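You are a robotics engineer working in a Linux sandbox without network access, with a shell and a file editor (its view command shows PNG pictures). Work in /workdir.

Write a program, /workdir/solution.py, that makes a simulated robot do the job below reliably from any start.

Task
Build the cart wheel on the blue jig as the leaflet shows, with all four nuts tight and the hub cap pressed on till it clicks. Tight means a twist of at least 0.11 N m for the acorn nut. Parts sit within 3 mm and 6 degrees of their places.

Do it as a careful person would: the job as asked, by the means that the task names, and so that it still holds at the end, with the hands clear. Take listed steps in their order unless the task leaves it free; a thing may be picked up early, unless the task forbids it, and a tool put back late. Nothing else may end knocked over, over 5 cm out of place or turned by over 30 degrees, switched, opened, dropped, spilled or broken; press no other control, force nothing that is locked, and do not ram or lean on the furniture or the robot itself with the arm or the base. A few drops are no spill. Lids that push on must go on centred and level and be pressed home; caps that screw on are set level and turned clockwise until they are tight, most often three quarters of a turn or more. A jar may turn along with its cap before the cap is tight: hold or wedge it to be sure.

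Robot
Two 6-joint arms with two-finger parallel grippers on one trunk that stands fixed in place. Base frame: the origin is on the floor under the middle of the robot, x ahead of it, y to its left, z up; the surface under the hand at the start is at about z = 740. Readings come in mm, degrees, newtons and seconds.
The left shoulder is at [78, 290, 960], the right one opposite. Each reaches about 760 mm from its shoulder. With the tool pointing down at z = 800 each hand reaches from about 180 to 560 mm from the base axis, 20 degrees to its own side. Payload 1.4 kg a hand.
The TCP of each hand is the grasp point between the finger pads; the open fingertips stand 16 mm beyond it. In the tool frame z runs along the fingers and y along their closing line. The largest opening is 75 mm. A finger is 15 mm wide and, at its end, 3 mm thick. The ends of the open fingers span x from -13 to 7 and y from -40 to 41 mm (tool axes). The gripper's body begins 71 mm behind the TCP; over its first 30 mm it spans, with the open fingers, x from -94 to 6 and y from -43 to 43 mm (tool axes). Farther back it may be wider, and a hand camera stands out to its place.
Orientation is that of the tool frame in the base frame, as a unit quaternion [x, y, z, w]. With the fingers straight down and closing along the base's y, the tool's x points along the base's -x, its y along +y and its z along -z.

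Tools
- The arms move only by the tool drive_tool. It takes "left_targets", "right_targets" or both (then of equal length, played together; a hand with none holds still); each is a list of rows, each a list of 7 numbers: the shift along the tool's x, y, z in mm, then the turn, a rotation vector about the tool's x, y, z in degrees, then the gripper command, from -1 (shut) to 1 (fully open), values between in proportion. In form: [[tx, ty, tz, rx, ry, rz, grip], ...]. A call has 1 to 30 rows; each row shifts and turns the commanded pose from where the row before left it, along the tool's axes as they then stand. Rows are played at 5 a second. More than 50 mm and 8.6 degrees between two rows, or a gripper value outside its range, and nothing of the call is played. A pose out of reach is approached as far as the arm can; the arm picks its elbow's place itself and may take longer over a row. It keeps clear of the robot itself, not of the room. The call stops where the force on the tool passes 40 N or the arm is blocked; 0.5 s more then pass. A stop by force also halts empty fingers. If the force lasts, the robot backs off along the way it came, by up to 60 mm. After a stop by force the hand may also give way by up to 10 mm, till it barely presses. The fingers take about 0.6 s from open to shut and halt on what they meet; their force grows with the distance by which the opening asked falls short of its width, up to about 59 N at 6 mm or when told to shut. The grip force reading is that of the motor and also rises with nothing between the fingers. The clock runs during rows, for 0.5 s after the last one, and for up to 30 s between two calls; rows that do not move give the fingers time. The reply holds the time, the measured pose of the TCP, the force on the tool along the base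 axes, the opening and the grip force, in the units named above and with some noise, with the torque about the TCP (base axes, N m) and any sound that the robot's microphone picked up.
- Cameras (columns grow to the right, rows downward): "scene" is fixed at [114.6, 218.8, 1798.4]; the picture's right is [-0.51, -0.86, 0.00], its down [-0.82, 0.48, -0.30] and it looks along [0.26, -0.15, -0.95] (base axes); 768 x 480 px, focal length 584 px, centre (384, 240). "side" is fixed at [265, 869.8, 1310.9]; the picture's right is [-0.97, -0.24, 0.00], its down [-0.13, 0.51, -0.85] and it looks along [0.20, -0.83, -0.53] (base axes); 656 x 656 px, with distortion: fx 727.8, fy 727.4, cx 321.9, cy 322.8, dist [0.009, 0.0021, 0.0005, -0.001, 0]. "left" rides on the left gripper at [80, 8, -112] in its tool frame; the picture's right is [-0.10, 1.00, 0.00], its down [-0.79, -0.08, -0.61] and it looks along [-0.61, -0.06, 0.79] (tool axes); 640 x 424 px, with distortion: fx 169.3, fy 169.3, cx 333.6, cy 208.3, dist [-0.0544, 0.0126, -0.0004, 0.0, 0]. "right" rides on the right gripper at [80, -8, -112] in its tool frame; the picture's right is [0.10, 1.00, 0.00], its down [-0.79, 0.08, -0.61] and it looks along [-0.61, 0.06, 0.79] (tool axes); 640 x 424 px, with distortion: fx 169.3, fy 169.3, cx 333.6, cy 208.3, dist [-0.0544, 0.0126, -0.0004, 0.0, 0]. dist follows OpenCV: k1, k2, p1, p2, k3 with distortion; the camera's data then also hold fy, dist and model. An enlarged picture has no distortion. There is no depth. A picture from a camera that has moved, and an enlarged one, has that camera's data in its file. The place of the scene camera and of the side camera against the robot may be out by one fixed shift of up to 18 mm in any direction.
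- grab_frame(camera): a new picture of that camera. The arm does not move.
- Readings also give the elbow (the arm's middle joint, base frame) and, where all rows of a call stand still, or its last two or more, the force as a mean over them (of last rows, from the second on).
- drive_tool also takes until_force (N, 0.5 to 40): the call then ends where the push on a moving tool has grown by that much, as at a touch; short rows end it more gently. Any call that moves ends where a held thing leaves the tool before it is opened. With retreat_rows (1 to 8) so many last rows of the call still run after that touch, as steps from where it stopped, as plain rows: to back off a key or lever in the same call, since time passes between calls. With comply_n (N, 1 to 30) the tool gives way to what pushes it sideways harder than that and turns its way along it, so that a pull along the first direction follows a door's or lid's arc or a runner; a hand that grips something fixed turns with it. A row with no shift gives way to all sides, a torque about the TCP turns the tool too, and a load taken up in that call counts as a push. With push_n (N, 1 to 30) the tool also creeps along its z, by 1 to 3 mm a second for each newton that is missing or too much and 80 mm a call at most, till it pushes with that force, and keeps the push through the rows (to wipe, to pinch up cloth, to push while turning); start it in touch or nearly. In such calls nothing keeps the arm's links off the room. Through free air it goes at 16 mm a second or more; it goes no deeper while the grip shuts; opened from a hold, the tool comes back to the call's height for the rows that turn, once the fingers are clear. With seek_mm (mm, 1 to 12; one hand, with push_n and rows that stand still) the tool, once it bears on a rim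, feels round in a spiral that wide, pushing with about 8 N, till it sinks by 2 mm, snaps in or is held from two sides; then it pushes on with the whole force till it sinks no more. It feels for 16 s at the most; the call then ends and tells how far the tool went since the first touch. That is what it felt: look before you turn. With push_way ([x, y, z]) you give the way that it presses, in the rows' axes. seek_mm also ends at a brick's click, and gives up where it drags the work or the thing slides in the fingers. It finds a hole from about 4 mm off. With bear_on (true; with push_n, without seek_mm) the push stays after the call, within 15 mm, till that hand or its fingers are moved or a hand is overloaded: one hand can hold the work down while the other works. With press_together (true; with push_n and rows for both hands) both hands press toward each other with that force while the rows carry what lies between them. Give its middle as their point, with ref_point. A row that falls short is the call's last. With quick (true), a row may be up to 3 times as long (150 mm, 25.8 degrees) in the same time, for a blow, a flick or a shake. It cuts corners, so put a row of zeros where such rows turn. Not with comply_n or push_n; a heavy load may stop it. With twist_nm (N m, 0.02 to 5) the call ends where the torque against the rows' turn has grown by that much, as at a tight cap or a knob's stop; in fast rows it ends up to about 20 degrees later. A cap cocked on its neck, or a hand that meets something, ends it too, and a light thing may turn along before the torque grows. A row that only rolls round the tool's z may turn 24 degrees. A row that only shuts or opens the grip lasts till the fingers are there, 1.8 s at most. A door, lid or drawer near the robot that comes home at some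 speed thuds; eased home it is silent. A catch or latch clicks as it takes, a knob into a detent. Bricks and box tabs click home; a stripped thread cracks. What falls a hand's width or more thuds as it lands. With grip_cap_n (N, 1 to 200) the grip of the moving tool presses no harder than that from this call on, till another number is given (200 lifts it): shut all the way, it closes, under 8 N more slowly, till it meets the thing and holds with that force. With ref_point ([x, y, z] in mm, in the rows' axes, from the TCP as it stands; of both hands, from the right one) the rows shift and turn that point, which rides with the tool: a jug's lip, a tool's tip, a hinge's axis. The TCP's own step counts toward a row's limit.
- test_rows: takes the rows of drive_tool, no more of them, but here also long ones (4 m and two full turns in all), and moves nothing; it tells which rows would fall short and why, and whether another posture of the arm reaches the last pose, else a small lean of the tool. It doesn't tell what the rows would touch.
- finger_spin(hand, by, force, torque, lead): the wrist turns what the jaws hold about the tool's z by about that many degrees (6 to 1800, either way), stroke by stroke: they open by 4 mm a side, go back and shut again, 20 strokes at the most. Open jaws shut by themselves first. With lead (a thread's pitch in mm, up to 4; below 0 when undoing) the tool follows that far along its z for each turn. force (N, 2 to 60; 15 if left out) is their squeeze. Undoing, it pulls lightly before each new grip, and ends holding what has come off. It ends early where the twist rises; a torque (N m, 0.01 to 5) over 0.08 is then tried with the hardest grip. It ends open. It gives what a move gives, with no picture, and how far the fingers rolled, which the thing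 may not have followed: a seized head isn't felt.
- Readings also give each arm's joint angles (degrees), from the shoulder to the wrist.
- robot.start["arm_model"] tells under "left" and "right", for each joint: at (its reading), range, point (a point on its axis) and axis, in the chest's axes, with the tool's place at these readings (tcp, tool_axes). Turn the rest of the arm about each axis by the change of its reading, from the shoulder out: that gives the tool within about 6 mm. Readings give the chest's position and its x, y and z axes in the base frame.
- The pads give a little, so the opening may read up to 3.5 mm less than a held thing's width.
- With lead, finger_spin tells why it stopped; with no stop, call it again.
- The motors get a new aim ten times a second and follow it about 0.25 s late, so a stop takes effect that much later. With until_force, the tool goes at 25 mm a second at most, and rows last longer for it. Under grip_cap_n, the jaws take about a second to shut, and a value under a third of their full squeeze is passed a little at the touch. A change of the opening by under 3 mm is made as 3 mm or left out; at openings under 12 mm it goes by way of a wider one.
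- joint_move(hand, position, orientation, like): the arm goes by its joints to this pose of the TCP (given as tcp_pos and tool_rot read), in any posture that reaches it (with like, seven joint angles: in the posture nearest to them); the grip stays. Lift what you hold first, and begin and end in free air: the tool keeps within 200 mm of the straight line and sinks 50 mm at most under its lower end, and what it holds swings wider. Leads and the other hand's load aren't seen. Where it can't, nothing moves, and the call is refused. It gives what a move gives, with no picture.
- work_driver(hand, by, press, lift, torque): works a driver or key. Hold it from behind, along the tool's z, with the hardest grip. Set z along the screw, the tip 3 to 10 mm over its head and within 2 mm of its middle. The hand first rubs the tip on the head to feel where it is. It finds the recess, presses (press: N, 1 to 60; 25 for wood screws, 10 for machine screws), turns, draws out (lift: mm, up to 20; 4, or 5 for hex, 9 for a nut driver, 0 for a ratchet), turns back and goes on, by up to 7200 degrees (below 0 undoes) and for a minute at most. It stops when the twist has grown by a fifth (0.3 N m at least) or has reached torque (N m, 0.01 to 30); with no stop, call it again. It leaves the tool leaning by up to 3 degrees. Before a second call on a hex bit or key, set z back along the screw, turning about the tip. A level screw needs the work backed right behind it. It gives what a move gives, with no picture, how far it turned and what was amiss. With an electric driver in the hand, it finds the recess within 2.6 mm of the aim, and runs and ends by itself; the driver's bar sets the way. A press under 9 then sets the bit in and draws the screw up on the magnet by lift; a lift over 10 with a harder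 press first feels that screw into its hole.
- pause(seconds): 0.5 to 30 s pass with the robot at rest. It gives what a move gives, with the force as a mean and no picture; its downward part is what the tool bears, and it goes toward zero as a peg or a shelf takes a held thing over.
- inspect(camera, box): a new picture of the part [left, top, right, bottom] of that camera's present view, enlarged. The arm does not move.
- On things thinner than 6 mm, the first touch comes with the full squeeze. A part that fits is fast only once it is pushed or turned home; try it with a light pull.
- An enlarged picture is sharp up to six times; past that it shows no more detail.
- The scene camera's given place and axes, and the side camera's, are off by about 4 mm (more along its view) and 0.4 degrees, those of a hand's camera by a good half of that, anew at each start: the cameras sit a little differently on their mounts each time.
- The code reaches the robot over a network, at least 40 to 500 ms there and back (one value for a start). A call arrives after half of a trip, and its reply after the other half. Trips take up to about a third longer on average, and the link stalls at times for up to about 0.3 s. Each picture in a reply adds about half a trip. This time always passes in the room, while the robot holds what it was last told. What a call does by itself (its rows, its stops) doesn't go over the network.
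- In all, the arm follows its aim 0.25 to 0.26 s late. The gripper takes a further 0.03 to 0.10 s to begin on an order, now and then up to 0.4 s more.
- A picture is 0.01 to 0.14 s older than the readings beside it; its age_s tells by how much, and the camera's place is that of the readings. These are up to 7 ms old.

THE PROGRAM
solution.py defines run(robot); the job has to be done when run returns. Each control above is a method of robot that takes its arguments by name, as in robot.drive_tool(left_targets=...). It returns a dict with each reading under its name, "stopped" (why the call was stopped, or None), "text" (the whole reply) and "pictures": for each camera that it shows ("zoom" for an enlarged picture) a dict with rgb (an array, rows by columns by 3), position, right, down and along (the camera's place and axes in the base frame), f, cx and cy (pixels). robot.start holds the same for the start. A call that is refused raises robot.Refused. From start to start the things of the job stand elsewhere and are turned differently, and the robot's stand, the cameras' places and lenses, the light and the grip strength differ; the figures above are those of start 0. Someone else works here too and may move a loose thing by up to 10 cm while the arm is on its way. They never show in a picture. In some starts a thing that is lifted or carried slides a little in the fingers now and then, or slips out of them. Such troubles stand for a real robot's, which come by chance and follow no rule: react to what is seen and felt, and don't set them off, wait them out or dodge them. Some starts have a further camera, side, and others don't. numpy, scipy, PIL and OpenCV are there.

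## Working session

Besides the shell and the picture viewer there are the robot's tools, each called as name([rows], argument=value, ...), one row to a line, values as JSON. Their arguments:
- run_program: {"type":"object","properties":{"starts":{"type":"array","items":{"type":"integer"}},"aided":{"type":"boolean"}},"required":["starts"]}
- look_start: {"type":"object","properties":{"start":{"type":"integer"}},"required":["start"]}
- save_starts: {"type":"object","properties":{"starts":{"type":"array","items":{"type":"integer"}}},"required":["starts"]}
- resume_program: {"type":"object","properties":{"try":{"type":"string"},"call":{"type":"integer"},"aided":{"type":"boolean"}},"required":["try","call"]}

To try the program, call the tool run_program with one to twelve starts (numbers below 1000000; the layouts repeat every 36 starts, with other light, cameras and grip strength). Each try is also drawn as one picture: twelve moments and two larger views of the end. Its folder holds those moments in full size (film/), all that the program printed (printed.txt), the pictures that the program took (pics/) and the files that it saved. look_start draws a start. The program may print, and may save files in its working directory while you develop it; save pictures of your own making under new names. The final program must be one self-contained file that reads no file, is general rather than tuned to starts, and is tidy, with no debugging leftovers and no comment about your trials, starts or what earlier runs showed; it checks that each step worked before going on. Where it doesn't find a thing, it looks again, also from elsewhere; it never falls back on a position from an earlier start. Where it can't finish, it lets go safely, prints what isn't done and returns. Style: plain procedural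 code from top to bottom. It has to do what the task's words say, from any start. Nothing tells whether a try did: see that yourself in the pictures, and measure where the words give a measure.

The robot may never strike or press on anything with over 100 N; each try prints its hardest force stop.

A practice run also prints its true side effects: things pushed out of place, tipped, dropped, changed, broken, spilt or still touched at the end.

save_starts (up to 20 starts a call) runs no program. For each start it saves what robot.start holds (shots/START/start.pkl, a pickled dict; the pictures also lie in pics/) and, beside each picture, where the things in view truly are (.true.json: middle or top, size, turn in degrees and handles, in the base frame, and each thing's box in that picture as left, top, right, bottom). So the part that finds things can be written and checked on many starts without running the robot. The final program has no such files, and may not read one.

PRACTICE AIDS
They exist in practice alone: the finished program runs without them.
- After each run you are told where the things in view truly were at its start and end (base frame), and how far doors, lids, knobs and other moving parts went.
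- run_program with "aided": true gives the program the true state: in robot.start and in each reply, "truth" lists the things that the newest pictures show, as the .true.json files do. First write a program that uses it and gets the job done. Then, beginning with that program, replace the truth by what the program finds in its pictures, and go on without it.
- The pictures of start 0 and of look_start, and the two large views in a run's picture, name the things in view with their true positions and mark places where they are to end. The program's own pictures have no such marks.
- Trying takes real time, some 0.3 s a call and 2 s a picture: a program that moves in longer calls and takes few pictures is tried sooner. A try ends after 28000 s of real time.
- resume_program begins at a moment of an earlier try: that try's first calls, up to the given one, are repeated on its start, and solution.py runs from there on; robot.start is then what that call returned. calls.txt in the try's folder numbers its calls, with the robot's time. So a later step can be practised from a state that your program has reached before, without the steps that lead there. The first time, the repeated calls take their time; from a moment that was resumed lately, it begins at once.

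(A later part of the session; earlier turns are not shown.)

```bash
cd /workdir && cat src/p5_setup.py src/p6_survey.py
```

```text
# ---------------------------------------------------------------- getting to know the arms

def wake(robot):
    world.update(robot=robot, jig=None, loose=[], built=[], heard=[], rail=None)
    for hand in SIDE:
        picture, tool = robot.start['pictures'][hand], read_tool(robot.start, hand)
        q, mount = solve_joints(hand, tool), inv(tool) @ camera_frame(picture)
        arms[hand] = {'q': q, 'aim': q, 'side': np.zeros(6), 'play': np.zeros(6), 'opening': 75.0, 'held': None,
                      'lead': np.array([-FRICTION, FRICTION]), 'errors': np.zeros(len(ERROR_SIZES)),
                      'patch': np.eye(4), 'sightings': [], 'mount': mount,
                      'lens': {'f': picture['f'], 'k': picture.get('dist', (0, 0)),
                               'centre': np.array([picture['cx'], picture['cy']]),
                               'size': np.array(picture['rgb'].shape[1::-1])}}
    take_readings(robot.start)


def heading(hand, point):
    """The direction from the arm's foot to the point."""
    return np.arctan2(point[1] - 300 * SIDE[hand], point[0] - 60) / RAD


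def within_reach(hand, point, yaw, tilt):
    """A hand pose at the point, leaning by tilt or as much more as it takes to get there."""
    poses = [pose(pointing(yaw, t), point) for t in np.arange(tilt, 56, 3)]
    return next((p for p in poses if joint_room(hand, p) > 4), poses[-1])


def raised(hand, target):
    """The target, raised until the hand and what it holds pass over all that stands on the table."""
    held = arms[hand]['held']
    lowest = apply(target, hand_points(hand, 0))[:, 2].min()
    if held:
        lowest = min(lowest, (target @ held['pose'])[2, 3])
    return shift(z=max(TABLE + 105 - lowest, 0)) @ target


def travel(hand, target, opening=None):
    """Up, over and down to the target; the other hand makes room first."""
    gap = hand_pose(OTHER[hand])[:3, 3] - target[:3, 3]
    if -gap[1] * SIDE[hand] < 165 and norm(gap[:2]) < 330:
        park(OTHER[hand])
    arms[hand]['patch'] = np.eye(4)
    stops = [hand_pose(hand)]
    for stop in (raised(hand, stops[0]), raised(hand, target), target):
        if norm(untwist(inv(stops[-1]) @ stop)) > 4:
            stops.append(stop)
    move(hand, *(stops[1:] or [target]), opening=opening)


def park(hand):
    travel(hand, pose(pointing(0, 8), (330, 380 * SIDE[hand], TABLE + 190)))


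def blue_patch(view):
    """The outline of the largest blue area."""
    tone = tones(cv2.GaussianBlur(view['rgb'], (0, 0), 1.2)) - wood_tone(view)
    mask = cv2.morphologyEx((tone[..., 2] - tone[..., 1] > 0.66).astype('u1'), cv2.MORPH_OPEN, np.ones((3, 3)))
    contours = cv2.findContours(mask, cv2.RETR_EXTERNAL, cv2.CHAIN_APPROX_SIMPLE)[0]
    hulls = [cv2.convexHull(contour) for contour in contours]
    areas = [cv2.contourArea(on_plane(view, hull[:, 0], TABLE + 10)[:, :2].astype('f4')) for hull in hulls]
    fitting = [(cv2.contourArea(hull), i) for i, hull in enumerate(hulls) if 0.4 < areas[i] / 170 ** 2 < 2.2]
    return hulls[max(fitting)[1]] if fitting else None


def onto_blue(view, hull):
    """Corrects the view's pose until the jig's plate lies on the blue area."""
    rim = apply(world['jig']['pose'], np.vstack([np.linspace(a, b, 7)[1:-1] for a, b in loop(PLATE - [0, 0, 3])]))
    start, spread, step = view['pose'], np.array([15, 15, 10, 3, 3, 4]), np.zeros(6)

    def distances(six):
        spots = pixels(view, apply(inv(start @ twist(six) @ view['mount']), rim))
        return np.array([cv2.pointPolygonTest(hull, (float(u), float(v)), True) for u, v in spots]) / 3
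    for _ in range(12):
        miss = distances(step)
        rows = np.array([(distances(step + 0.1 * e) - miss) / 0.1 for e in np.eye(6)]).T
        weight = 1 / np.sqrt(1 + miss ** 2)
        step -= np.linalg.solve(rows.T @ (rows * weight[:, None]) + np.diag(spread ** -2.0),
                                rows.T @ (weight * miss) + step / spread ** 2)
    view['pose'] = start @ twist(step)


def find_jig():
    for hand, x, y in itertools.product(SIDE, (380, 440), (120, 0, 240)):
        spot = (x, y * SIDE[hand], TABLE + 230)
        travel(hand, within_reach(hand, spot, 0, 18))
        view = picture_of(hand, [110, 20, 530, 298])
        hull = blue_patch(view)
        if hull is not None:
            middle, sides, turn = cv2.minAreaRect(on_plane(view, hull[:, 0], TABLE + 7)[:, :2].astype('f4'))
            if 130 < min(sides) and max(sides) < 230:
                world['jig'] = thing_of('jig', pose(rz(wrap(turn, 90)), (*middle, TABLE)))
                return
    raise Trouble('the blue jig was not found')


def record(view):
    """Keeps the view's measured pose for the arm's error model."""
    arm = arms[view['hand']]
    arm['sightings'].append((arm['q'].copy(), arm['play'].copy(), inv(world['jig']['pose']) @ view['pose']))
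    fit_errors(view['hand'])


def measure_fingers(hand):
    """Finds where the camera truly sits against the fingers."""
    arm = arms[hand]
    for turn in (0, 15, -15, 30):
        move(hand, within_reach(hand, (360, (480 - 2 * abs(turn)) * SIDE[hand], TABLE + 140), turn, 5))
        view = look(hand, apply(hand_pose(hand), (-5, 0, 5)), 130)
        fingers = {'kind': 'fingers', 'holder': None, 'pose': view['pose'], 'shape': finger_shape(arm['width'])}
        for reach, step, blur in ((7, 0.7, 3.0), (2, 0.25, 2.0)):
            shifts = grid(*((way, reach, step) for way in np.eye(3)))
            fingers['pose'] = best_shift([view], [fingers], shifts, blur=blur)[0] @ fingers['pose']
        fit([view], [fingers], [(fingers, [3, 3, 3, 0.15, 0.15, 0.15])])
        dbg('fingers', hand, fingers['match'], untwist(inv(view['pose']) @ fingers['pose']))  #D
        if fingers['match'] > 0.85:
            arm['mount'] = inv(fingers['pose']) @ eye_of(view)
            return
    raise Trouble(f'the {hand} camera could not measure its fingers')


def align(view, things, point, reach, screens=()):
    """Shifts the view's pose square to its ray, so that the things' edges roughly meet the picture's."""
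    step = max(2.5 * apply(inv(eye_of(view)), point)[2] / view['f'], reach / 14)
    view['pose'] = inv(best_shift([view], things, across_grid(view, point, reach, step), screens, 2.5)[0]) @ view['pose']


def calibrate(hand):
    """Measures the hand's true pose against the jig in a round of postures."""
    jig, s, arm = world['jig'], SIDE[hand], arms[hand]
    postures = [(-130, 70, 200, 0, 18), (-90, 40, 140, -35, 28), (-50, 20, 130, 30, 35), (-170, -20, 130, 25, 15),
                (-190, 110, 120, -20, 10), (-130, 230, 160, -40, 15), (-70, 330, 170, -35, 20),
                (0, 220, 140, -15, 35), (-70, 60, 125, 5, 25)]
    for x, y, z, yaw, tilt in postures:
        spot = jig['pose'][:3, 3] + [x, y * s, z]
        travel(hand, within_reach(hand, spot, heading(hand, spot) + yaw * s, tilt))
        view = look(hand, apply(jig['pose'], (0, 0, 20)), 420 if len(arm['sightings']) < 2 else 300)
        if view is None:
            continue
        guess = view['pose']
        for by_colour in ((True,) if len(arm['sightings']) < 2 else (False, True)):
            view['pose'] = guess
            hull = blue_patch(view) if by_colour else None
            if hull is not None:
                onto_blue(view, hull)
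            align(view, [jig], jig['pose'][:3, 3], 9)
            fit([view], [jig], [(view, [8, 8, 8, 3, 3, 3])], reaches=(16, 10, 6, 3, 2, 2))
            dbg('cal', hand, by_colour, jig['match'], jig['count'], untwist(inv(guess) @ view['pose']))  #D
            if jig['match'] > 0.65 and jig['count'] > 120:
                record(view)
                break
    if len(arm['sightings']) < 5:
        raise Trouble(f'the {hand} camera could not measure the jig')


def get_ready():
    for hand in SIDE:
        park(hand)
        measure_fingers(hand)
    find_jig()
    for hand in SIDE:
        calibrate(hand)
        if hand == 'left':
            foot = twist(arms[hand]['errors'][:6] * [1, 1, 0, 0, 0, 1])
            world['jig']['pose'] = inv(foot) @ world['jig']['pose']
            arms[hand]['errors'][[0, 1, 5]] = 0
            fit_errors(hand)
        park(hand)


# ---------------------------------------------------------------- finding the parts

# how many there are, their colour, the heights they may stand on, the height of their face, radii, turn of symmetry
Kind = namedtuple('Kind', 'count colour feet face inner outer symmetry')
KINDS = {
    'tyre': Kind(1, 'dark', (0,), 40, 68, 100, 0),
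    'red rim half': Kind(1, 'red', (0,), 30, 0, 66, 90),
    'white rim half': Kind(1, 'white', (0,), 10, 20, 68, 90),
    'cap': Kind(1, 'dark', (0,), 20, 0, 20, 0),
    'seal': Kind(1, 'orange', (0,), 7, 7, 16, 0),
    'lower bearing': Kind(1, 'metal', (0,), 10, 6, 16, 0),
    'upper bearing': Kind(1, 'metal', (0,), 10, 6, 16, 0),
    'spacer': Kind(1, 'yellow', (0,), 16, 0, 10, 0),
    'washer': Kind(4, 'yellow', (17, 0), 2, 0, 9, 0),
    'nut': Kind(4, 'metal', (0,), 12, 0, 7, 60),
    'bolt': Kind(4, 'metal', (0,), 10, 0, 7, 60),
}
LOOKOUTS = [(410, 230, 5), (410, 420, 5), (410, 50, 8), (540, 380, 22), (540, 170, 22), (330, 330, 0), (330, 110, 0),
            (480, 520, 15), (520, 20, 25)]
CELL = 2.0


def tones(rgb):
    """Brightness, redness and blueness, all as logarithms."""
    r, g, b = np.moveaxis(np.log(rgb.astype('f4') + 10), -1, 0)
    return np.stack([(r + g + b) / 3, r - g, b - g], -1)


def colour_share(tone, colour):
    """How much tones, taken against that of the wood, are of the colour (0 to 1)."""
    def above(value, level, width):
        return np.clip((value - level) / width + 0.5, 0, 1)
    light, red, blue = np.moveaxis(tone, -1, 0)
    grey = above(blue - red, 0.3, 0.2)
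    return {'dark': grey * above(-light, 0.35, 0.3),
            'white': grey * above(light, 0.1, 0.2),
            'metal': np.maximum(grey, above(-light, 0.8, 0.3)),
            'red': above(red, 0.25, 0.2) * above(blue, 0.1, 0.2),
            'orange': above(red, 0.15, 0.12) * above(-blue, 0.05, 0.15),
            'yellow': above(-blue, 0.2, 0.16),
            'wood': above(-abs(blue), -0.22, 0.1) * above(-abs(red), -0.14, 0.08)}[colour]


def wood_tone(view):
    tone = tones(view['rgb'][::4, ::4]).reshape(-1, 3)
    warm = (tone[:, 1] > 0.08) & (tone[:, 1] < 0.45) & (tone[:, 2] < -0.15)
    return np.median(tone[warm] if warm.sum() > 200 else tone, axis=0)


def silhouette_mask(view, things):
    """The parts of the picture that these things, the fingers and the palm cover."""
    mask = np.zeros(view['rgb'].shape[:2], 'u1')
    bodies = [apply(view['pose'], p) for part in FINGER for p in both_fingers(part, view['width'])]
    bodies.append(apply(view['pose'], PALM * [1, 1, 0] + [0, 0, -71]))
    for thing in things:
        if thing['kind'] == 'jig':
            bodies.append(apply(thing['pose'], np.vstack([PLATE, corners(4, 172, 0.0), corners(4, 80, 60.0)])))
        for x, y, _, outer, low, high in thing['shape']['tubes']:
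            bodies.append(apply(thing['pose'], np.vstack([corners(16, 2 * outer + 5, z) for z in (low, high)]) + [x, y, 0]))
    for body in bodies:
        seen = apply(inv(eye_of(view)), body)
        if seen[:, 2].min() > 10:
            cv2.fillConvexPoly(mask, cv2.convexHull(pixels(view, seen).astype('i4')), 1)
    return cv2.dilate(mask, np.ones((3, 3)))


def table_map(view, known):
    """The picture as a map of the table: the cells' places, tones against the wood, and which cells lie open to view."""
    eye, cells = eye_of(view), np.arange(-380, 380, CELL)
    ground = np.stack(np.meshgrid(cells + eye[0, 3] + 80, cells + eye[1, 3], [TABLE + 10], indexing='ij'), -1)[:, :, 0]
    spots = pixels(view, apply(inv(eye), ground))
    tone = sample(tones(cv2.GaussianBlur(view['rgb'], (0, 0), 0.7)), spots) - wood_tone(view)
    wood = (colour_share(tone, 'wood') > 0.5) & (tone[..., 0] > -0.55) & in_picture(view, spots)
    _, labels, stats, _ = cv2.connectedComponentsWithStats(cv2.morphologyEx(wood.astype('u1'), cv2.MORPH_OPEN, np.ones((7, 7))))
    table = np.zeros(wood.shape, 'u1')
    if len(stats) > 1:
        cv2.fillConvexPoly(table, cv2.convexHull(cv2.findNonZero((labels == 1 + stats[1:, 4].argmax()).astype('u1'))), 1)
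    return ground, tone, table * (sample(silhouette_mask(view, known), spots) == 0).astype('f4')


def on_ray(view, point, height):
    """Where the ray from the view's eye to the point is at that height over the table."""
    eye = eye_of(view)[:3, 3]
    return eye + (point - eye) * (eye[2] - TABLE - height) / (eye[2] - point[2])


def candidates(view, kind, known):
    """Places on the table where the picture has the kind's colour in about its size, best first."""
    _, colour, feet, face, inner, outer, _ = KINDS[kind]
    ground, tone, open_ground = table_map(view, known)
    radius = np.hypot(*np.meshgrid(*[np.arange(-int(outer / CELL) - 14, int(outer / CELL) + 15) * CELL] * 2))
    body, around = (radius >= inner) & (radius <= outer), (radius >= outer + 9) & (radius <= outer + 22)

    def mean(values, area, least):
        kernel = (area / area.sum()).astype('f4')
        return (cv2.filter2D((values * open_ground).astype('f4'), -1, kernel)
                / np.maximum(cv2.filter2D(open_ground, -1, kernel), least))
    share = colour_share(tone, colour)
    if colour == 'metal':
        usual = cv2.medianBlur(np.clip(128 + 64 * tone, 0, 255).astype('u1'), 2 * int(outer) + 1) / 64 - 2
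        share = np.clip(norm((tone - usual) * [1, 2, 2], axis=-1) / 0.3 - 0.3, 0, 1)
    score = mean(share, body, 0.9) - 1.5 * mean(share, around, 0.5)
    score *= (mean(colour_share(tone, 'wood'), around, 0.3) > 0.55) & (norm(ground - ground.mean((0, 1)), axis=-1) < 260)
    score *= (ground[..., 0] > 270) & (abs(ground[..., 1]) < 630)
    peaks = (score > (0.2 if outer < 12 else 0.35)) & (score == cv2.dilate(score, np.ones((11, 11))))
    return [on_ray(view, ground[i, j], feet[0] + face)
            for i, j in sorted(np.argwhere(peaks), key=lambda at: -score[at[0], at[1]])[:9]]


def locate(views, thing, reach, screens=(), turn=None, rise=6):
    """Corrects the pose of an upright thing, which lies within reach, rise and turn of where it is thought to be."""
    size, symmetry = KINDS[thing['kind']].outer, KINDS[thing['kind']].symmetry
    turn = symmetry / 2 if turn is None else turn
    start, eye = thing['pose'], eye_of(views[0])
    ray = unit(start[:3, 3] - eye[:3, 3])
    depth = apply(inv(eye), start[:3, 3])[2]
    step, far = max(2.2 * depth / views[0]['f'], reach / 14), np.hypot(reach, rise)
    shifts = across_grid(views[0], start[:3, 3], far, step)[:, None] + grid((ray, far, step * depth / (size + 5)))
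    slack = min(step * depth / (size + 5) / 2, far)
    shifts = shifts[(norm(shifts[..., :2], axis=-1) < reach + slack) & (abs(shifts[..., 2]) < rise + slack)]
    trials = []
    for yaw in np.arange(-turn, turn + 0.1, 4 if size > 50 else 10) if symmetry else [0]:
        thing['pose'] = start @ pose(rz(yaw))
        step_by, score = best_shift(views, [thing], shifts, screens)
        trials.append((score, step_by @ thing['pose']))
    thing['pose'] = max(trials, key=lambda trial: trial[0])[1]
    fit(views, [thing], [(thing, [3, 3, rise / 2, 0.7, 0.7, 6 if symmetry else 0])], screens, reaches=(7, 4, 3, 2, 2))
    return thing['match']


def identify(hand, spot, like):
    """The part that best explains a picture of the spot, of those that look somewhat like that kind; and by how much."""
    like = KINDS[like]
    view, trials = look(hand, spot, 3.4 * like.outer + 30), [{'kind': None, 'match': 0}]
    for kind, own in KINDS.items():
        similar = own.colour == like.colour or {own.colour, like.colour} == {'orange', 'yellow'}
        for foot in own.feet if view and similar and 0.35 < own.outer / like.outer < 2.8 else ():
            trials.append(thing_of(kind, shift(*on_ray(view, spot, foot + own.face)[:2], TABLE + foot)))
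            locate([view], trials[-1], 8 + own.outer / 5, everything(), rise=8)
    dbg('identify', spot, [(t['kind'], round(t['match'], 2), t['count']) for t in trials[1:]])  #D
    best = max(trials, key=lambda thing: thing['match'])
    return best, best['match'] - max((thing['match'] for thing in trials if thing['kind'] != best['kind']), default=0)


def everything():
    return [world['jig'], *world['built'], *world['loose']]


def missing():
    have = [thing['kind'] for thing in everything()] + [arm['held']['kind'] for arm in arms.values() if arm['held']]
    return [kind for kind in KINDS if have.count(kind) < KINDS[kind].count]


def is_new(spot):
    return all(norm(spot[:2] - thing['pose'][:2, 3]) > 14 for thing in world['loose'])


def stood(thing):
    """The pose of a thing that has been measured, set upright on what it stands on."""
    x, y, z = thing['pose'][:3, 3]
    foot = min(KINDS[thing['kind']].feet, key=lambda height: abs(TABLE + height - z))
    return pose(rz(yaw_of(thing['pose'])), (x, y, TABLE + foot))


def note(thing):
    if thing['kind'] in missing() and is_new(thing['pose'][:3, 3]):
        thing['pose'] = stood(thing)
        world['loose'].append(thing)


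def forget(thing):
    for things in ('loose', 'built'):
        world[things] = [other for other in world[things] if other is not thing]


def scan(hand, checked):
    """Adds the missing parts that the hand's camera sees from where it is. Doubtful ones get a closer look."""
    view, tried, doubts = picture_of(hand, [90, 0, 550, 305]), [], []
    for kind, (_, colour, _, _, _, outer, _) in KINDS.items():
        for spot in candidates(view, kind, everything()) if kind in missing() else []:
            untried = all(norm(spot[:2] - at) > 14 or was != (colour, outer) for at, was in tried)
            if kind in missing() and is_new(spot) and untried:
                tried.append((spot[:2], (colour, outer)))
                thing, margin = identify(hand, spot, kind)
                if thing['match'] > (0.62 if outer < 50 else 0.5) and margin > 0.1:
                    note(thing)
                elif thing['match'] > 0.38:
                    doubts.append((thing['match'], spot, kind))
    for _, spot, kind in sorted(doubts, key=lambda doubt: -doubt[0]):
        above = np.array([spot[0] - 10, spot[1], TABLE + 95])
        target = within_reach(hand, above, heading(hand, above), 18)
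        if kind in missing() and is_new(spot) and merit(hand, target, 75, everything()) > -30:
            if sum(norm(spot[:2] - at) < 14 for at in checked) < 2:
                checked.append(spot[:2])
                travel(hand, target, 75)
                thing, _ = identify(hand, spot, kind)
                if thing['match'] > 0.55:
                    note(thing)


def survey(near=None, wanted=None):
    """Looks over the table from one lookout after the other, until nothing wanted is missing."""
    spots = [(hand, np.array([x, y * SIDE[hand], TABLE + 225]), tilt) for x, y, tilt in LOOKOUTS for hand in SIDE]
    if near is not None:
        spots.sort(key=lambda spot: norm(spot[1][:2] - near[:2]))
    checked = []
    for hand, spot, tilt in spots:
        if not any(kind == wanted or wanted is None for kind in missing()):
            return
        travel(hand, within_reach(hand, spot, 0, tilt), 75)
        scan(hand, checked)
```

```bash
cd /workdir && cat src/p7_pick.py src/dbg.py dev/steps.py
```

```text
# ---------------------------------------------------------------- taking a part

# width between the pads, distance of their middle from the axis, height of the fingers' lowest corner, squeeze
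Grip = namedtuple('Grip', 'width aside height squeeze')
GRIPS = {
    'bolt': Grip(8, 0, 8.5, 200),
    'lower bearing': Grip(28, 0, 5.2, 200),
    'spacer': Grip(18.6, 0, 14, 200),
    'red rim half': Grip(33, 0, 37, 200),
    'upper bearing': Grip(33, 0, 6, 200),
    'tyre': Grip(41.5, 83, 20, 200),
    'white rim half': Grip(9.8, 58.6, 4.7, 200),
    'washer': Grip(19, 0, 1.1, 200),
    'nut': Grip(14.1, 0, 5, 200),
    'seal': Grip(32, 0, 2.8, 20),
    'cap': Grip(40.6, 0, 13, 30),
}
# The white half is pinched aslant, so that the outer finger bears on both its flange and the foot of its wall.
SLANTS = {'white rim half': 34}
WEIGHTS = {'tyre': 3.5, 'red rim half': 1.8, 'white rim half': 1.4}
YAWS = np.arange(-100, 101, 5)


def grasp_at(kind, place, yaw, tilt, side, above=0, spare=0):
    """The hand's pose at that height over its hold on a part, with the fingers open by spare more than its width."""
    _, aside, height, _ = GRIPS[kind]
    slant = SLANTS.get(kind, 0)
    corner = [1 if kind == 'washer' else -3, side * (aside + above * np.tan(slant * RAD)), height + above + spare / 2 * np.sin(slant * RAD)]
    return pose(rz(yaw) @ rx(-side * slant) @ pointing(0, tilt), place[:3, 3] + rz(yaw) @ corner) @ shift(*-CORNER)


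def merit(hand, target, opening, things):
    """How well a hand pose suits: 0 at best, under -10 where it cannot be used."""
    q = joints_for(hand, target)
    room = min((q - LOWEST).min(), (HIGHEST - q).min())
    if room < 1:
        return -99.0
    points = apply(target, hand_points(hand, opening))
    high = points[:, 2] > points[:, 2].min() + 22
    tips, body = clearance(points[~high], things), clearance(points[high], things)
    across = -(SIDE[hand] * (points[:, 1] - world['jig']['pose'][1, 3])).min()
    camera = (target @ arms[hand]['mount'])[:3, 3]
    trunk = max(camera[0] - 195, camera[2] - 920, abs(camera[1]) - 380)
    return (1.2 * min(room - 9, 0) + 0.1 * min(room - 25, 0) + 0.2 * min(q[2] - 55, 0)
            + 0.5 * min(tips - 5, 0) + 8 * min(tips - 0.5, 0) + min(body - 12, 0) + 0.15 * min(110 - across, 0)
            + 2 * min(trunk, 0) - 0.03 * abs(q[4] - 90) - 0.01 * abs(q[5]))


def covered(hand, target, thing, things):
    """The share of a thing that the others hide from the hand's camera."""
    points = apply(thing['pose'], np.vstack([corners(4, KINDS[thing['kind']].outer, z) for z in (2, 12)]))
    eye, unseen = (target @ arms[hand]['mount'])[:3, 3], np.zeros(len(points), bool)
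    for other in things:
        if norm(other['pose'][:3, 3] - points[0]) < 160:
            back = inv(other['pose'])
            unseen |= hidden(apply(back, points), apply(back, eye), other['shape'], 1)
    return unseen.mean()


def best_swing(merits):
    """Worth, first yaw and last yaw of the best clockwise swing by a whole number of a nut's flats."""
    return max((merits[first:first + n + 1].min() + n / 4, YAWS[first + n], YAWS[first])
               for n in (12, 24) for first in range(len(YAWS) - n))


def grasp_yaws(thing):
    """The yaws at which a part can be gripped: a nut by its flats, a washer along the narrow rail that it lies on."""
    kind, at = thing['kind'], thing['pose'][:2, 3]
    if kind == 'nut':
        return wrap(yaw_of(thing['pose']) + 30, 60) + np.arange(-60, 61, 60)
    if kind == 'washer' and thing['pose'][2, 3] > TABLE + 8:
        row = [other['pose'][:2, 3] - at for other in world['loose'] if other['kind'] == kind and other['pose'][2, 3] > TABLE + 8]
        along = max(row, key=norm)
        if norm(along) > 30 and (world['rail'] is None or len(row) > 2):
            world['rail'] = wrap(np.arctan2(-along[0], along[1]) / RAD, 180)
        if world['rail'] is not None:
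            return world['rail'] + np.arange(-12, 13, 4)
    return YAWS


def choose_grasp(thing, like=None):
    """The hand, and its yaw, tilt and side, that suit best both where the part lies and at its seat."""
    kind, place = thing['kind'], thing['pose']
    seat = shift(z=SEATS[kind].release) @ thing['seat']
    width, aside, symmetry = GRIPS[kind].width, GRIPS[kind].aside, KINDS[kind].symmetry
    around = [other for other in everything() if other is not thing]
    yaws = grasp_yaws(thing)
    middle = yaws.mean()
    ways = list(itertools.product(SIDE, range(0 if kind in SLANTS else 12, 55, 6), (1, -1) if aside else (0,)))
    if like:
        yaws = yaws[abs(yaws - like[1]) <= max(15, abs(yaws - like[1]).min())]
        ways = [way for way in ways if way[0] == like[0] and abs(way[1] - like[2]) < 7 and way[2] == like[3]]
    best = (-np.inf,)
    for hand, tilt, side in ways:
        grasps = [grasp_at(kind, place, yaw, tilt, side, 0, 14) for yaw in yaws]
        here = np.array([merit(hand, grasp, width + 14, around) for grasp in grasps])
        if here.max() + 6 * (kind == 'nut') < best[0]:
            continue
        here -= [8 * covered(hand, grasp, thing, around) if worth > -45 else 0 for grasp, worth in zip(grasps, here)]
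        there = np.array([merit(hand, grasp_at(kind, seat, yaw, tilt, side, 0, 10), width + 10, assembly()) for yaw in YAWS])
        for yaw, score in zip(yaws, here):
            fitting = abs(wrap(YAWS - yaw_of(seat) - yaw + yaw_of(place), symmetry or 5)) < 2.6
            score += there[fitting].max() if kind != 'nut' else best_swing(there)[0]
            score -= 0.05 * tilt + 0.25 * abs(yaw - middle) * (kind == 'washer' and len(yaws) < len(YAWS))
            best = max(best, (score, hand, yaw, tilt, side))
    dbg('grasp', kind, best)  #D
    if best[0] < -45:
        raise Trouble(f'no hand can take the {kind}')
    return best[1:]


def assembly():
    """The jig and the parts on it that can still be seen."""
    inside = ('lower bearing', 'spacer') if any(thing['kind'] == 'upper bearing' for thing in world['built']) else ()
    return [world['jig'], *(thing for thing in world['built'] if thing['kind'] not in inside)]


def find_again(hand, thing, reach, rise, turn=None):
    """Measures a loose part against the hand. It is known to stand on the table, which corrects the hand's height."""
    kind = KINDS[thing['kind']]
    view = look(hand, apply(thing['pose'], (0, 0, kind.face * 0.6)), 2.4 * kind.outer + 2 * reach + 22)
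    trial = dict(thing)
    if not view or locate([view], trial, reach, [t for t in everything() if t is not thing], turn, rise) < 0.45:
        dbg('find_again failed', trial.get('match'))  #D
        return False
    dbg('find_again', thing['kind'], trial['match'], trial['count'], untwist(inv(thing['pose']) @ trial['pose']))  #D
    thing['pose'] = pose(rz(yaw_of(trial['pose'])), (*trial['pose'][:2, 3], thing['pose'][2, 3]))
    arms[hand]['patch'] = shift(z=thing['pose'][2, 3] - trial['pose'][2, 3]) @ arms[hand]['patch']
    return True


def play_in_hand(thing, size=1.0):
    """The ways in which a held part can lie otherwise than thought: along the pads, and turned about its axis."""
    kind, back = thing['kind'], thing['pose'][:3, :3].T
    loose = 1.5 if GRIPS[kind].aside else 0.15
    ways = block_diag(back * [1.5, loose, 1.5], back * [2 * loose, 3, 2 * loose])
    return size * np.c_[ways, [0, 0, 0, 0, 0, 4 if KINDS[kind].symmetry else 0]]


def measure_held(views, part, screens=()):
    """Measures a held part: where it was, and failing that farther round and turned between the pads."""
    start, place = part['pose'], place_of(part, views)
    axes = (place @ inv(start))[:3, [0, 2]].T
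    pivot = shift(*CORNER * [0, 0, 0.7])
    turns = [(0, tilt, 0) for tilt in (0, 4, -4, 8, -8, 14, -14, 22, -22)]
    if GRIPS[part['kind']].aside:
        spins = (0, 3, -3, 6, -6) if KINDS[part['kind']].symmetry else (0,)
        turns = list(itertools.product(np.arange(-6, 7, 2), (0, 3, -3), spins))
    best, match = start, 0.37
    for reach, turns in ((2.4, [(0, 0, 0)]), (9, turns)):
        shifts, trials = grid(*((way, reach, reach / (6 if reach < 3 else 13)) for way in axes)), []
        for roll, tilt, spin in turns:
            part['pose'] = pivot @ pose(rx(roll) @ ry(tilt)) @ inv(pivot) @ start @ pose(rz(spin))
            step_by, score = best_shift(views, [part], shifts, screens)
            trials.append((score - norm((roll, tilt, spin)) / 400, start @ inv(place) @ step_by @ place_of(part, views)))
        part['pose'] = max(trials, key=lambda trial: trial[0])[1]
        fit(views, [part], [(part, play_in_hand(part))], screens, reaches=(6, 4, 3, 2, 2))
        if part['match'] > match + 0.08:
            best, match = part['pose'], part['match']
        if match > 0.75:
            break
    part.update(pose=best, match=match)
    return best is not start


def measure_built(views, part, screens):
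    """Measures a part that has been set in, and rests anywhere on the way to its seat."""
    kind, start = part['kind'], part['pose']
    reach = SEATS[kind].entry / 2 + 2
    shifts = grid(((1, 0, 0), 0.8, 0.8), ((0, 1, 0), 0.8, 0.8), ((0, 0, 1), reach, 0.6)) + [0, 0, reach - 2]
    part['pose'] = part['seat'] @ pose(rz(yaw_of(start) - yaw_of(part['seat'])))
    part['pose'] = best_shift(views, [part], shifts, screens)[0] @ part['pose']
    fit(views, [part], [(part, [1, 1, 1.5, 2, 2, 4 if KINDS[kind].symmetry else 0])], screens, reaches=(6, 4, 3, 2, 2))
    if part['match'] < 0.4:
        part['pose'] = start
    return part['match'] > 0.4


def close_on(hand, kind, target):
    """Shuts the fingers. Where they stand aslant, the hand sinks meanwhile, so that the lower one stays low."""
    width, _, _, squeeze = GRIPS[kind]
    if kind in SLANTS:
        path = line_to(hand, hand_pose(hand), shift(z=-3) @ target, 2)
        follow(hand, path, np.linspace(arms[hand]['opening'], width + 4, len(path)), free=False)
    set_fingers(hand, 0, 5, grip_cap_n=squeeze)


def land_astride(hand, thing, way):
    """Sets the fingertips down on what a flat part lies on, on both sides of its middle."""
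    for _ in range(4):
        target = grasp_at(thing['kind'], thing['pose'], *way)
        corner = apply(target, CORNER)
        start = shift(*-3 * shoulder_way(hand, corner)[0]) @ target
        if miss_of(hand, start, CORNER)[2] > 1.5:
            move(hand, start, pace=3, free=False)
        settle(hand, start, CORNER, (0.8, 0.8, 1.2, 2, 2, 3))
        sink(hand, corner, 3.5 - miss_of(hand, target, CORNER)[2])
        if not find_again(hand, thing, 3, 3):
            return
        miss = miss_of(hand, grasp_at(thing['kind'], thing['pose'], *way), CORNER)[:3] @ rz(way[0])
        dbg('   landed', miss)  #D
        if abs(miss[0]) < 1.5 and abs(miss[1]) < 2 and miss[2] > -0.8:
            return


def holds(hand, kind):
    return -4.5 < arms[hand]['width'] - GRIPS[kind].width < 3


def hold(hand, part, grip):
    forget(part)
    part.update(hand=hand, holder=hand, pose=grip)
    arms[hand]['held'] = part


def take(part):
    """Picks a loose part up; False if it is not where it was seen, or the fingers have missed it."""
    kind = part['kind']
    width, aside, height, _ = GRIPS[kind]
    hand, *way = choose_grasp(part)
    arm, top, spare = arms[hand], max(tube[5] for tube in part['shape']['tubes']), 8 if kind == 'washer' else 16
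    travel(hand, grasp_at(kind, part['pose'], *way, top - height + 35), min(width + 30, 75))
    if not find_again(hand, part, 14, 16, 8 if KINDS[kind].outer > 50 else None):
        return False
    _, *way = choose_grasp(part, (hand, *way))
    for above, reach, allowed in ((top - height + 8, 5, 2.5), (4, 2.5, 1.2)):
        target = grasp_at(kind, part['pose'], *way, above, spare)
        move(hand, target, pace=10, opening=width + spare)
        settle(hand, target, CORNER, (allowed, allowed, 2, 2, 2, 2), 3)
        if not find_again(hand, part, reach, reach, 5):
            return False
    if kind == 'washer':
        land_astride(hand, part, way)
    else:
        settle(hand, grasp_at(kind, part['pose'], *way, 0, spare), CORNER, (1.2, 1.2, 0.7, 1.5, 1.5, 1.5))
    target, before = grasp_at(kind, part['pose'], *way), hand_pose(hand)
    dbg('at grasp', miss_of(hand, target, CORNER))  #D
    close_on(hand, kind, target)
    dbg('closed', arm['width'], miss_of(hand, target, CORNER), arm['force'])  #D
    if not holds(hand, kind) or norm(miss_of(hand, before, CORNER)[:3]) > 8:
        relax(hand, width + spare)
        move(hand, grasp_at(kind, part['pose'], *way, top - height + 20), pace=8)
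        return False
    grip = inv(target if aside else before) @ part['pose']
    grip[1, 3] = (inv(target) @ part['pose'])[1, 3]
    part['home'] = inv(arm['patch']) @ part['pose']
    hold(hand, part, grip)
    move(hand, shift(z=25) @ hand_pose(hand), pace=8)
    view = look(hand, place_of(part)[:3, 3], 2.4 * KINDS[kind].outer + 30)
    if view:
        measure_held([view], part)
    dbg('in hand', arm['width'], part['match'], part['count'], untwist(inv(grip) @ part['pose']), arm['force'])  #D
    return True


def open_hand(part):
    """Opens the fingers and draws the hand up, along the fingers where they stand aslant."""
    hand, place = part['holder'], place_of(part)
    away = unit((hand_pose(hand)[:3, 3] - place[:3, 3]) * [1, 1, 0]) * np.tan(SLANTS.get(part['kind'], 0) * RAD)
    part['grip'] = part['pose']
    with suppress(Slip):
        relax(hand, GRIPS[part['kind']].width + 12)
    part.update(holder=None, pose=place)
    arms[hand]['held'] = None
    move(hand, shift(*35 * away[:2], 35) @ hand_pose(hand), pace=8)


def put_back(part):
    """Sets a held part down where it was taken."""
    hand, home = part['holder'], part['home']
    with suppress(Slip):
        travel(hand, over(part, home, 20))
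        move(hand, over(part, home, 3), pace=5)
        sink(hand, home[:3, 3], offset(part, home)[2] + 1.5)
    open_hand(part)

# ---------------------------------------------------------------- DEV
import pickle, time, os, copy
np.set_printoptions(precision=2, suppress=True, linewidth=200)
DEV = dict(calls=0, pics=0, fits=0, t=0, log=open('log.txt', 'a', buffering=1), t0=time.time())
def dbg(*a):
    print(f"[{DEV['calls']}|{DEV['t']:.0f}s]", *[f'{x:.2f}' if isinstance(x, (float, np.floating)) else x for x in a], file=DEV['log'])
class Abort(Exception): pass
class Spy:
    def __init__(s, r): s.r = r; s.start = r.start; s.Refused = r.Refused
    def __getattr__(s, name):
        def call(**kw):
            if DEV['t'] > DEV.get('limit', 1e9): DEV['limit'] = 1e9; raise Abort()
            out = getattr(s.r, name)(**kw); DEV['calls'] += 1; DEV['t'] = out.get('time', DEV['t'])
            if name in ('inspect', 'grab_frame'): DEV['pics'] += 1
            else:
                DEV['reply'] = out
                for l in out['text'].split('\n'):
                    if not l.startswith(('stops so far', 'time', 'left_', 'right_', 'chest', 'left joints', 'right joints')): dbg('   >>', l[:300])
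            if 'truth' in out: DEV['truth'] = out['truth']
            return out
        return call
_picture_of, _fit = picture_of, fit
def picture_of(hand, box):
    v = _picture_of(hand, box); v['n'] = DEV['pics']; v['call'] = DEV['calls']; return v
def lite(x):
    if isinstance(x, dict) and 'rgb' in x: return {k: copy.deepcopy(v) for k, v in x.items() if k not in ('rgb', 'slopes', 'fingers')}
    return {k: copy.deepcopy(v) for k, v in x.items() if k != 'shape'}
def keep(tag, views, things=(), **more):
    with open('views.pkl', 'ab') as f:
        pickle.dump(dict(tag=tag, views=[lite(v) for v in views if v], things=[lite(t) for t in things], mounts={h: arms[h]['mount'] for h in arms}, **more), f)
def fit(views, things, free, screens=(), **kw):
    allt = [*things, *screens]; items = [*views, *allt]
    pre = [lite(x) for x in items]
    _fit(views, things, free, screens, **kw)
    DEV['fits'] += 1
    keep('fit', views, allt, n=len(things), pre=pre, free=[([x is i for x in items].index(True), s) for i, s in free], kw=kw, call=DEV['calls'], id=DEV['fits'])
def checkpoint(name):
    w = {k: v for k, v in world.items() if k != 'robot'}
    pickle.dump((w, arms, DEV['calls']), open(f'state_{name}.pkl', 'wb')); dbg('CHECKPOINT', name, f"real {time.time()-DEV['t0']:.0f} cpu {time.process_time():.0f}")
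def restore(robot, path):
    w, a, DEV['calls'] = pickle.load(open(path, 'rb')); world.update(w, robot=robot, heard=[]); arms.update(a)
    for t in [world['jig'], *world['loose'], *world['built'], *[x['held'] for x in arms.values() if x['held']]]: t['shape'] = SHAPES[t['kind']]
    world.setdefault('rail',None)
    for t in world['built']:
        if 'seat' in t: t['shape']=BUILT_SHAPES.get(t['kind'],t['shape'])
def run(robot):
    if FROM: restore(Spy(robot),f'/workdir/runs/{FROM}.pkl')
    else:
        wake(Spy(robot)); get_ready(); checkpoint('cal')
        survey(); dbg('missing',missing(),[(t['kind'][:3],*t['pose'][:2,3].round()) for t in world['loose']]); checkpoint('0')
    try:
        for i in range(len(world['built']),UPTO):
            DEV['limit']=DEV['t']+(650 if LEAFLET[i][0]=='nut' else 450) if DEV['t'] else 1e9
            dbg('STEP',i,LEAFLET[i]);build_in(*LEAFLET[i]);checkpoint(str(i+1))
    except (Trouble,Abort) as e:
        DEV['limit']=1e9
        dbg('TROUBLE',e); print('TROUBLE',i,repr(e)); checkpoint('trouble')
        for h in SIDE: world['robot'].grab_frame(camera=h)
    clear_away()
```

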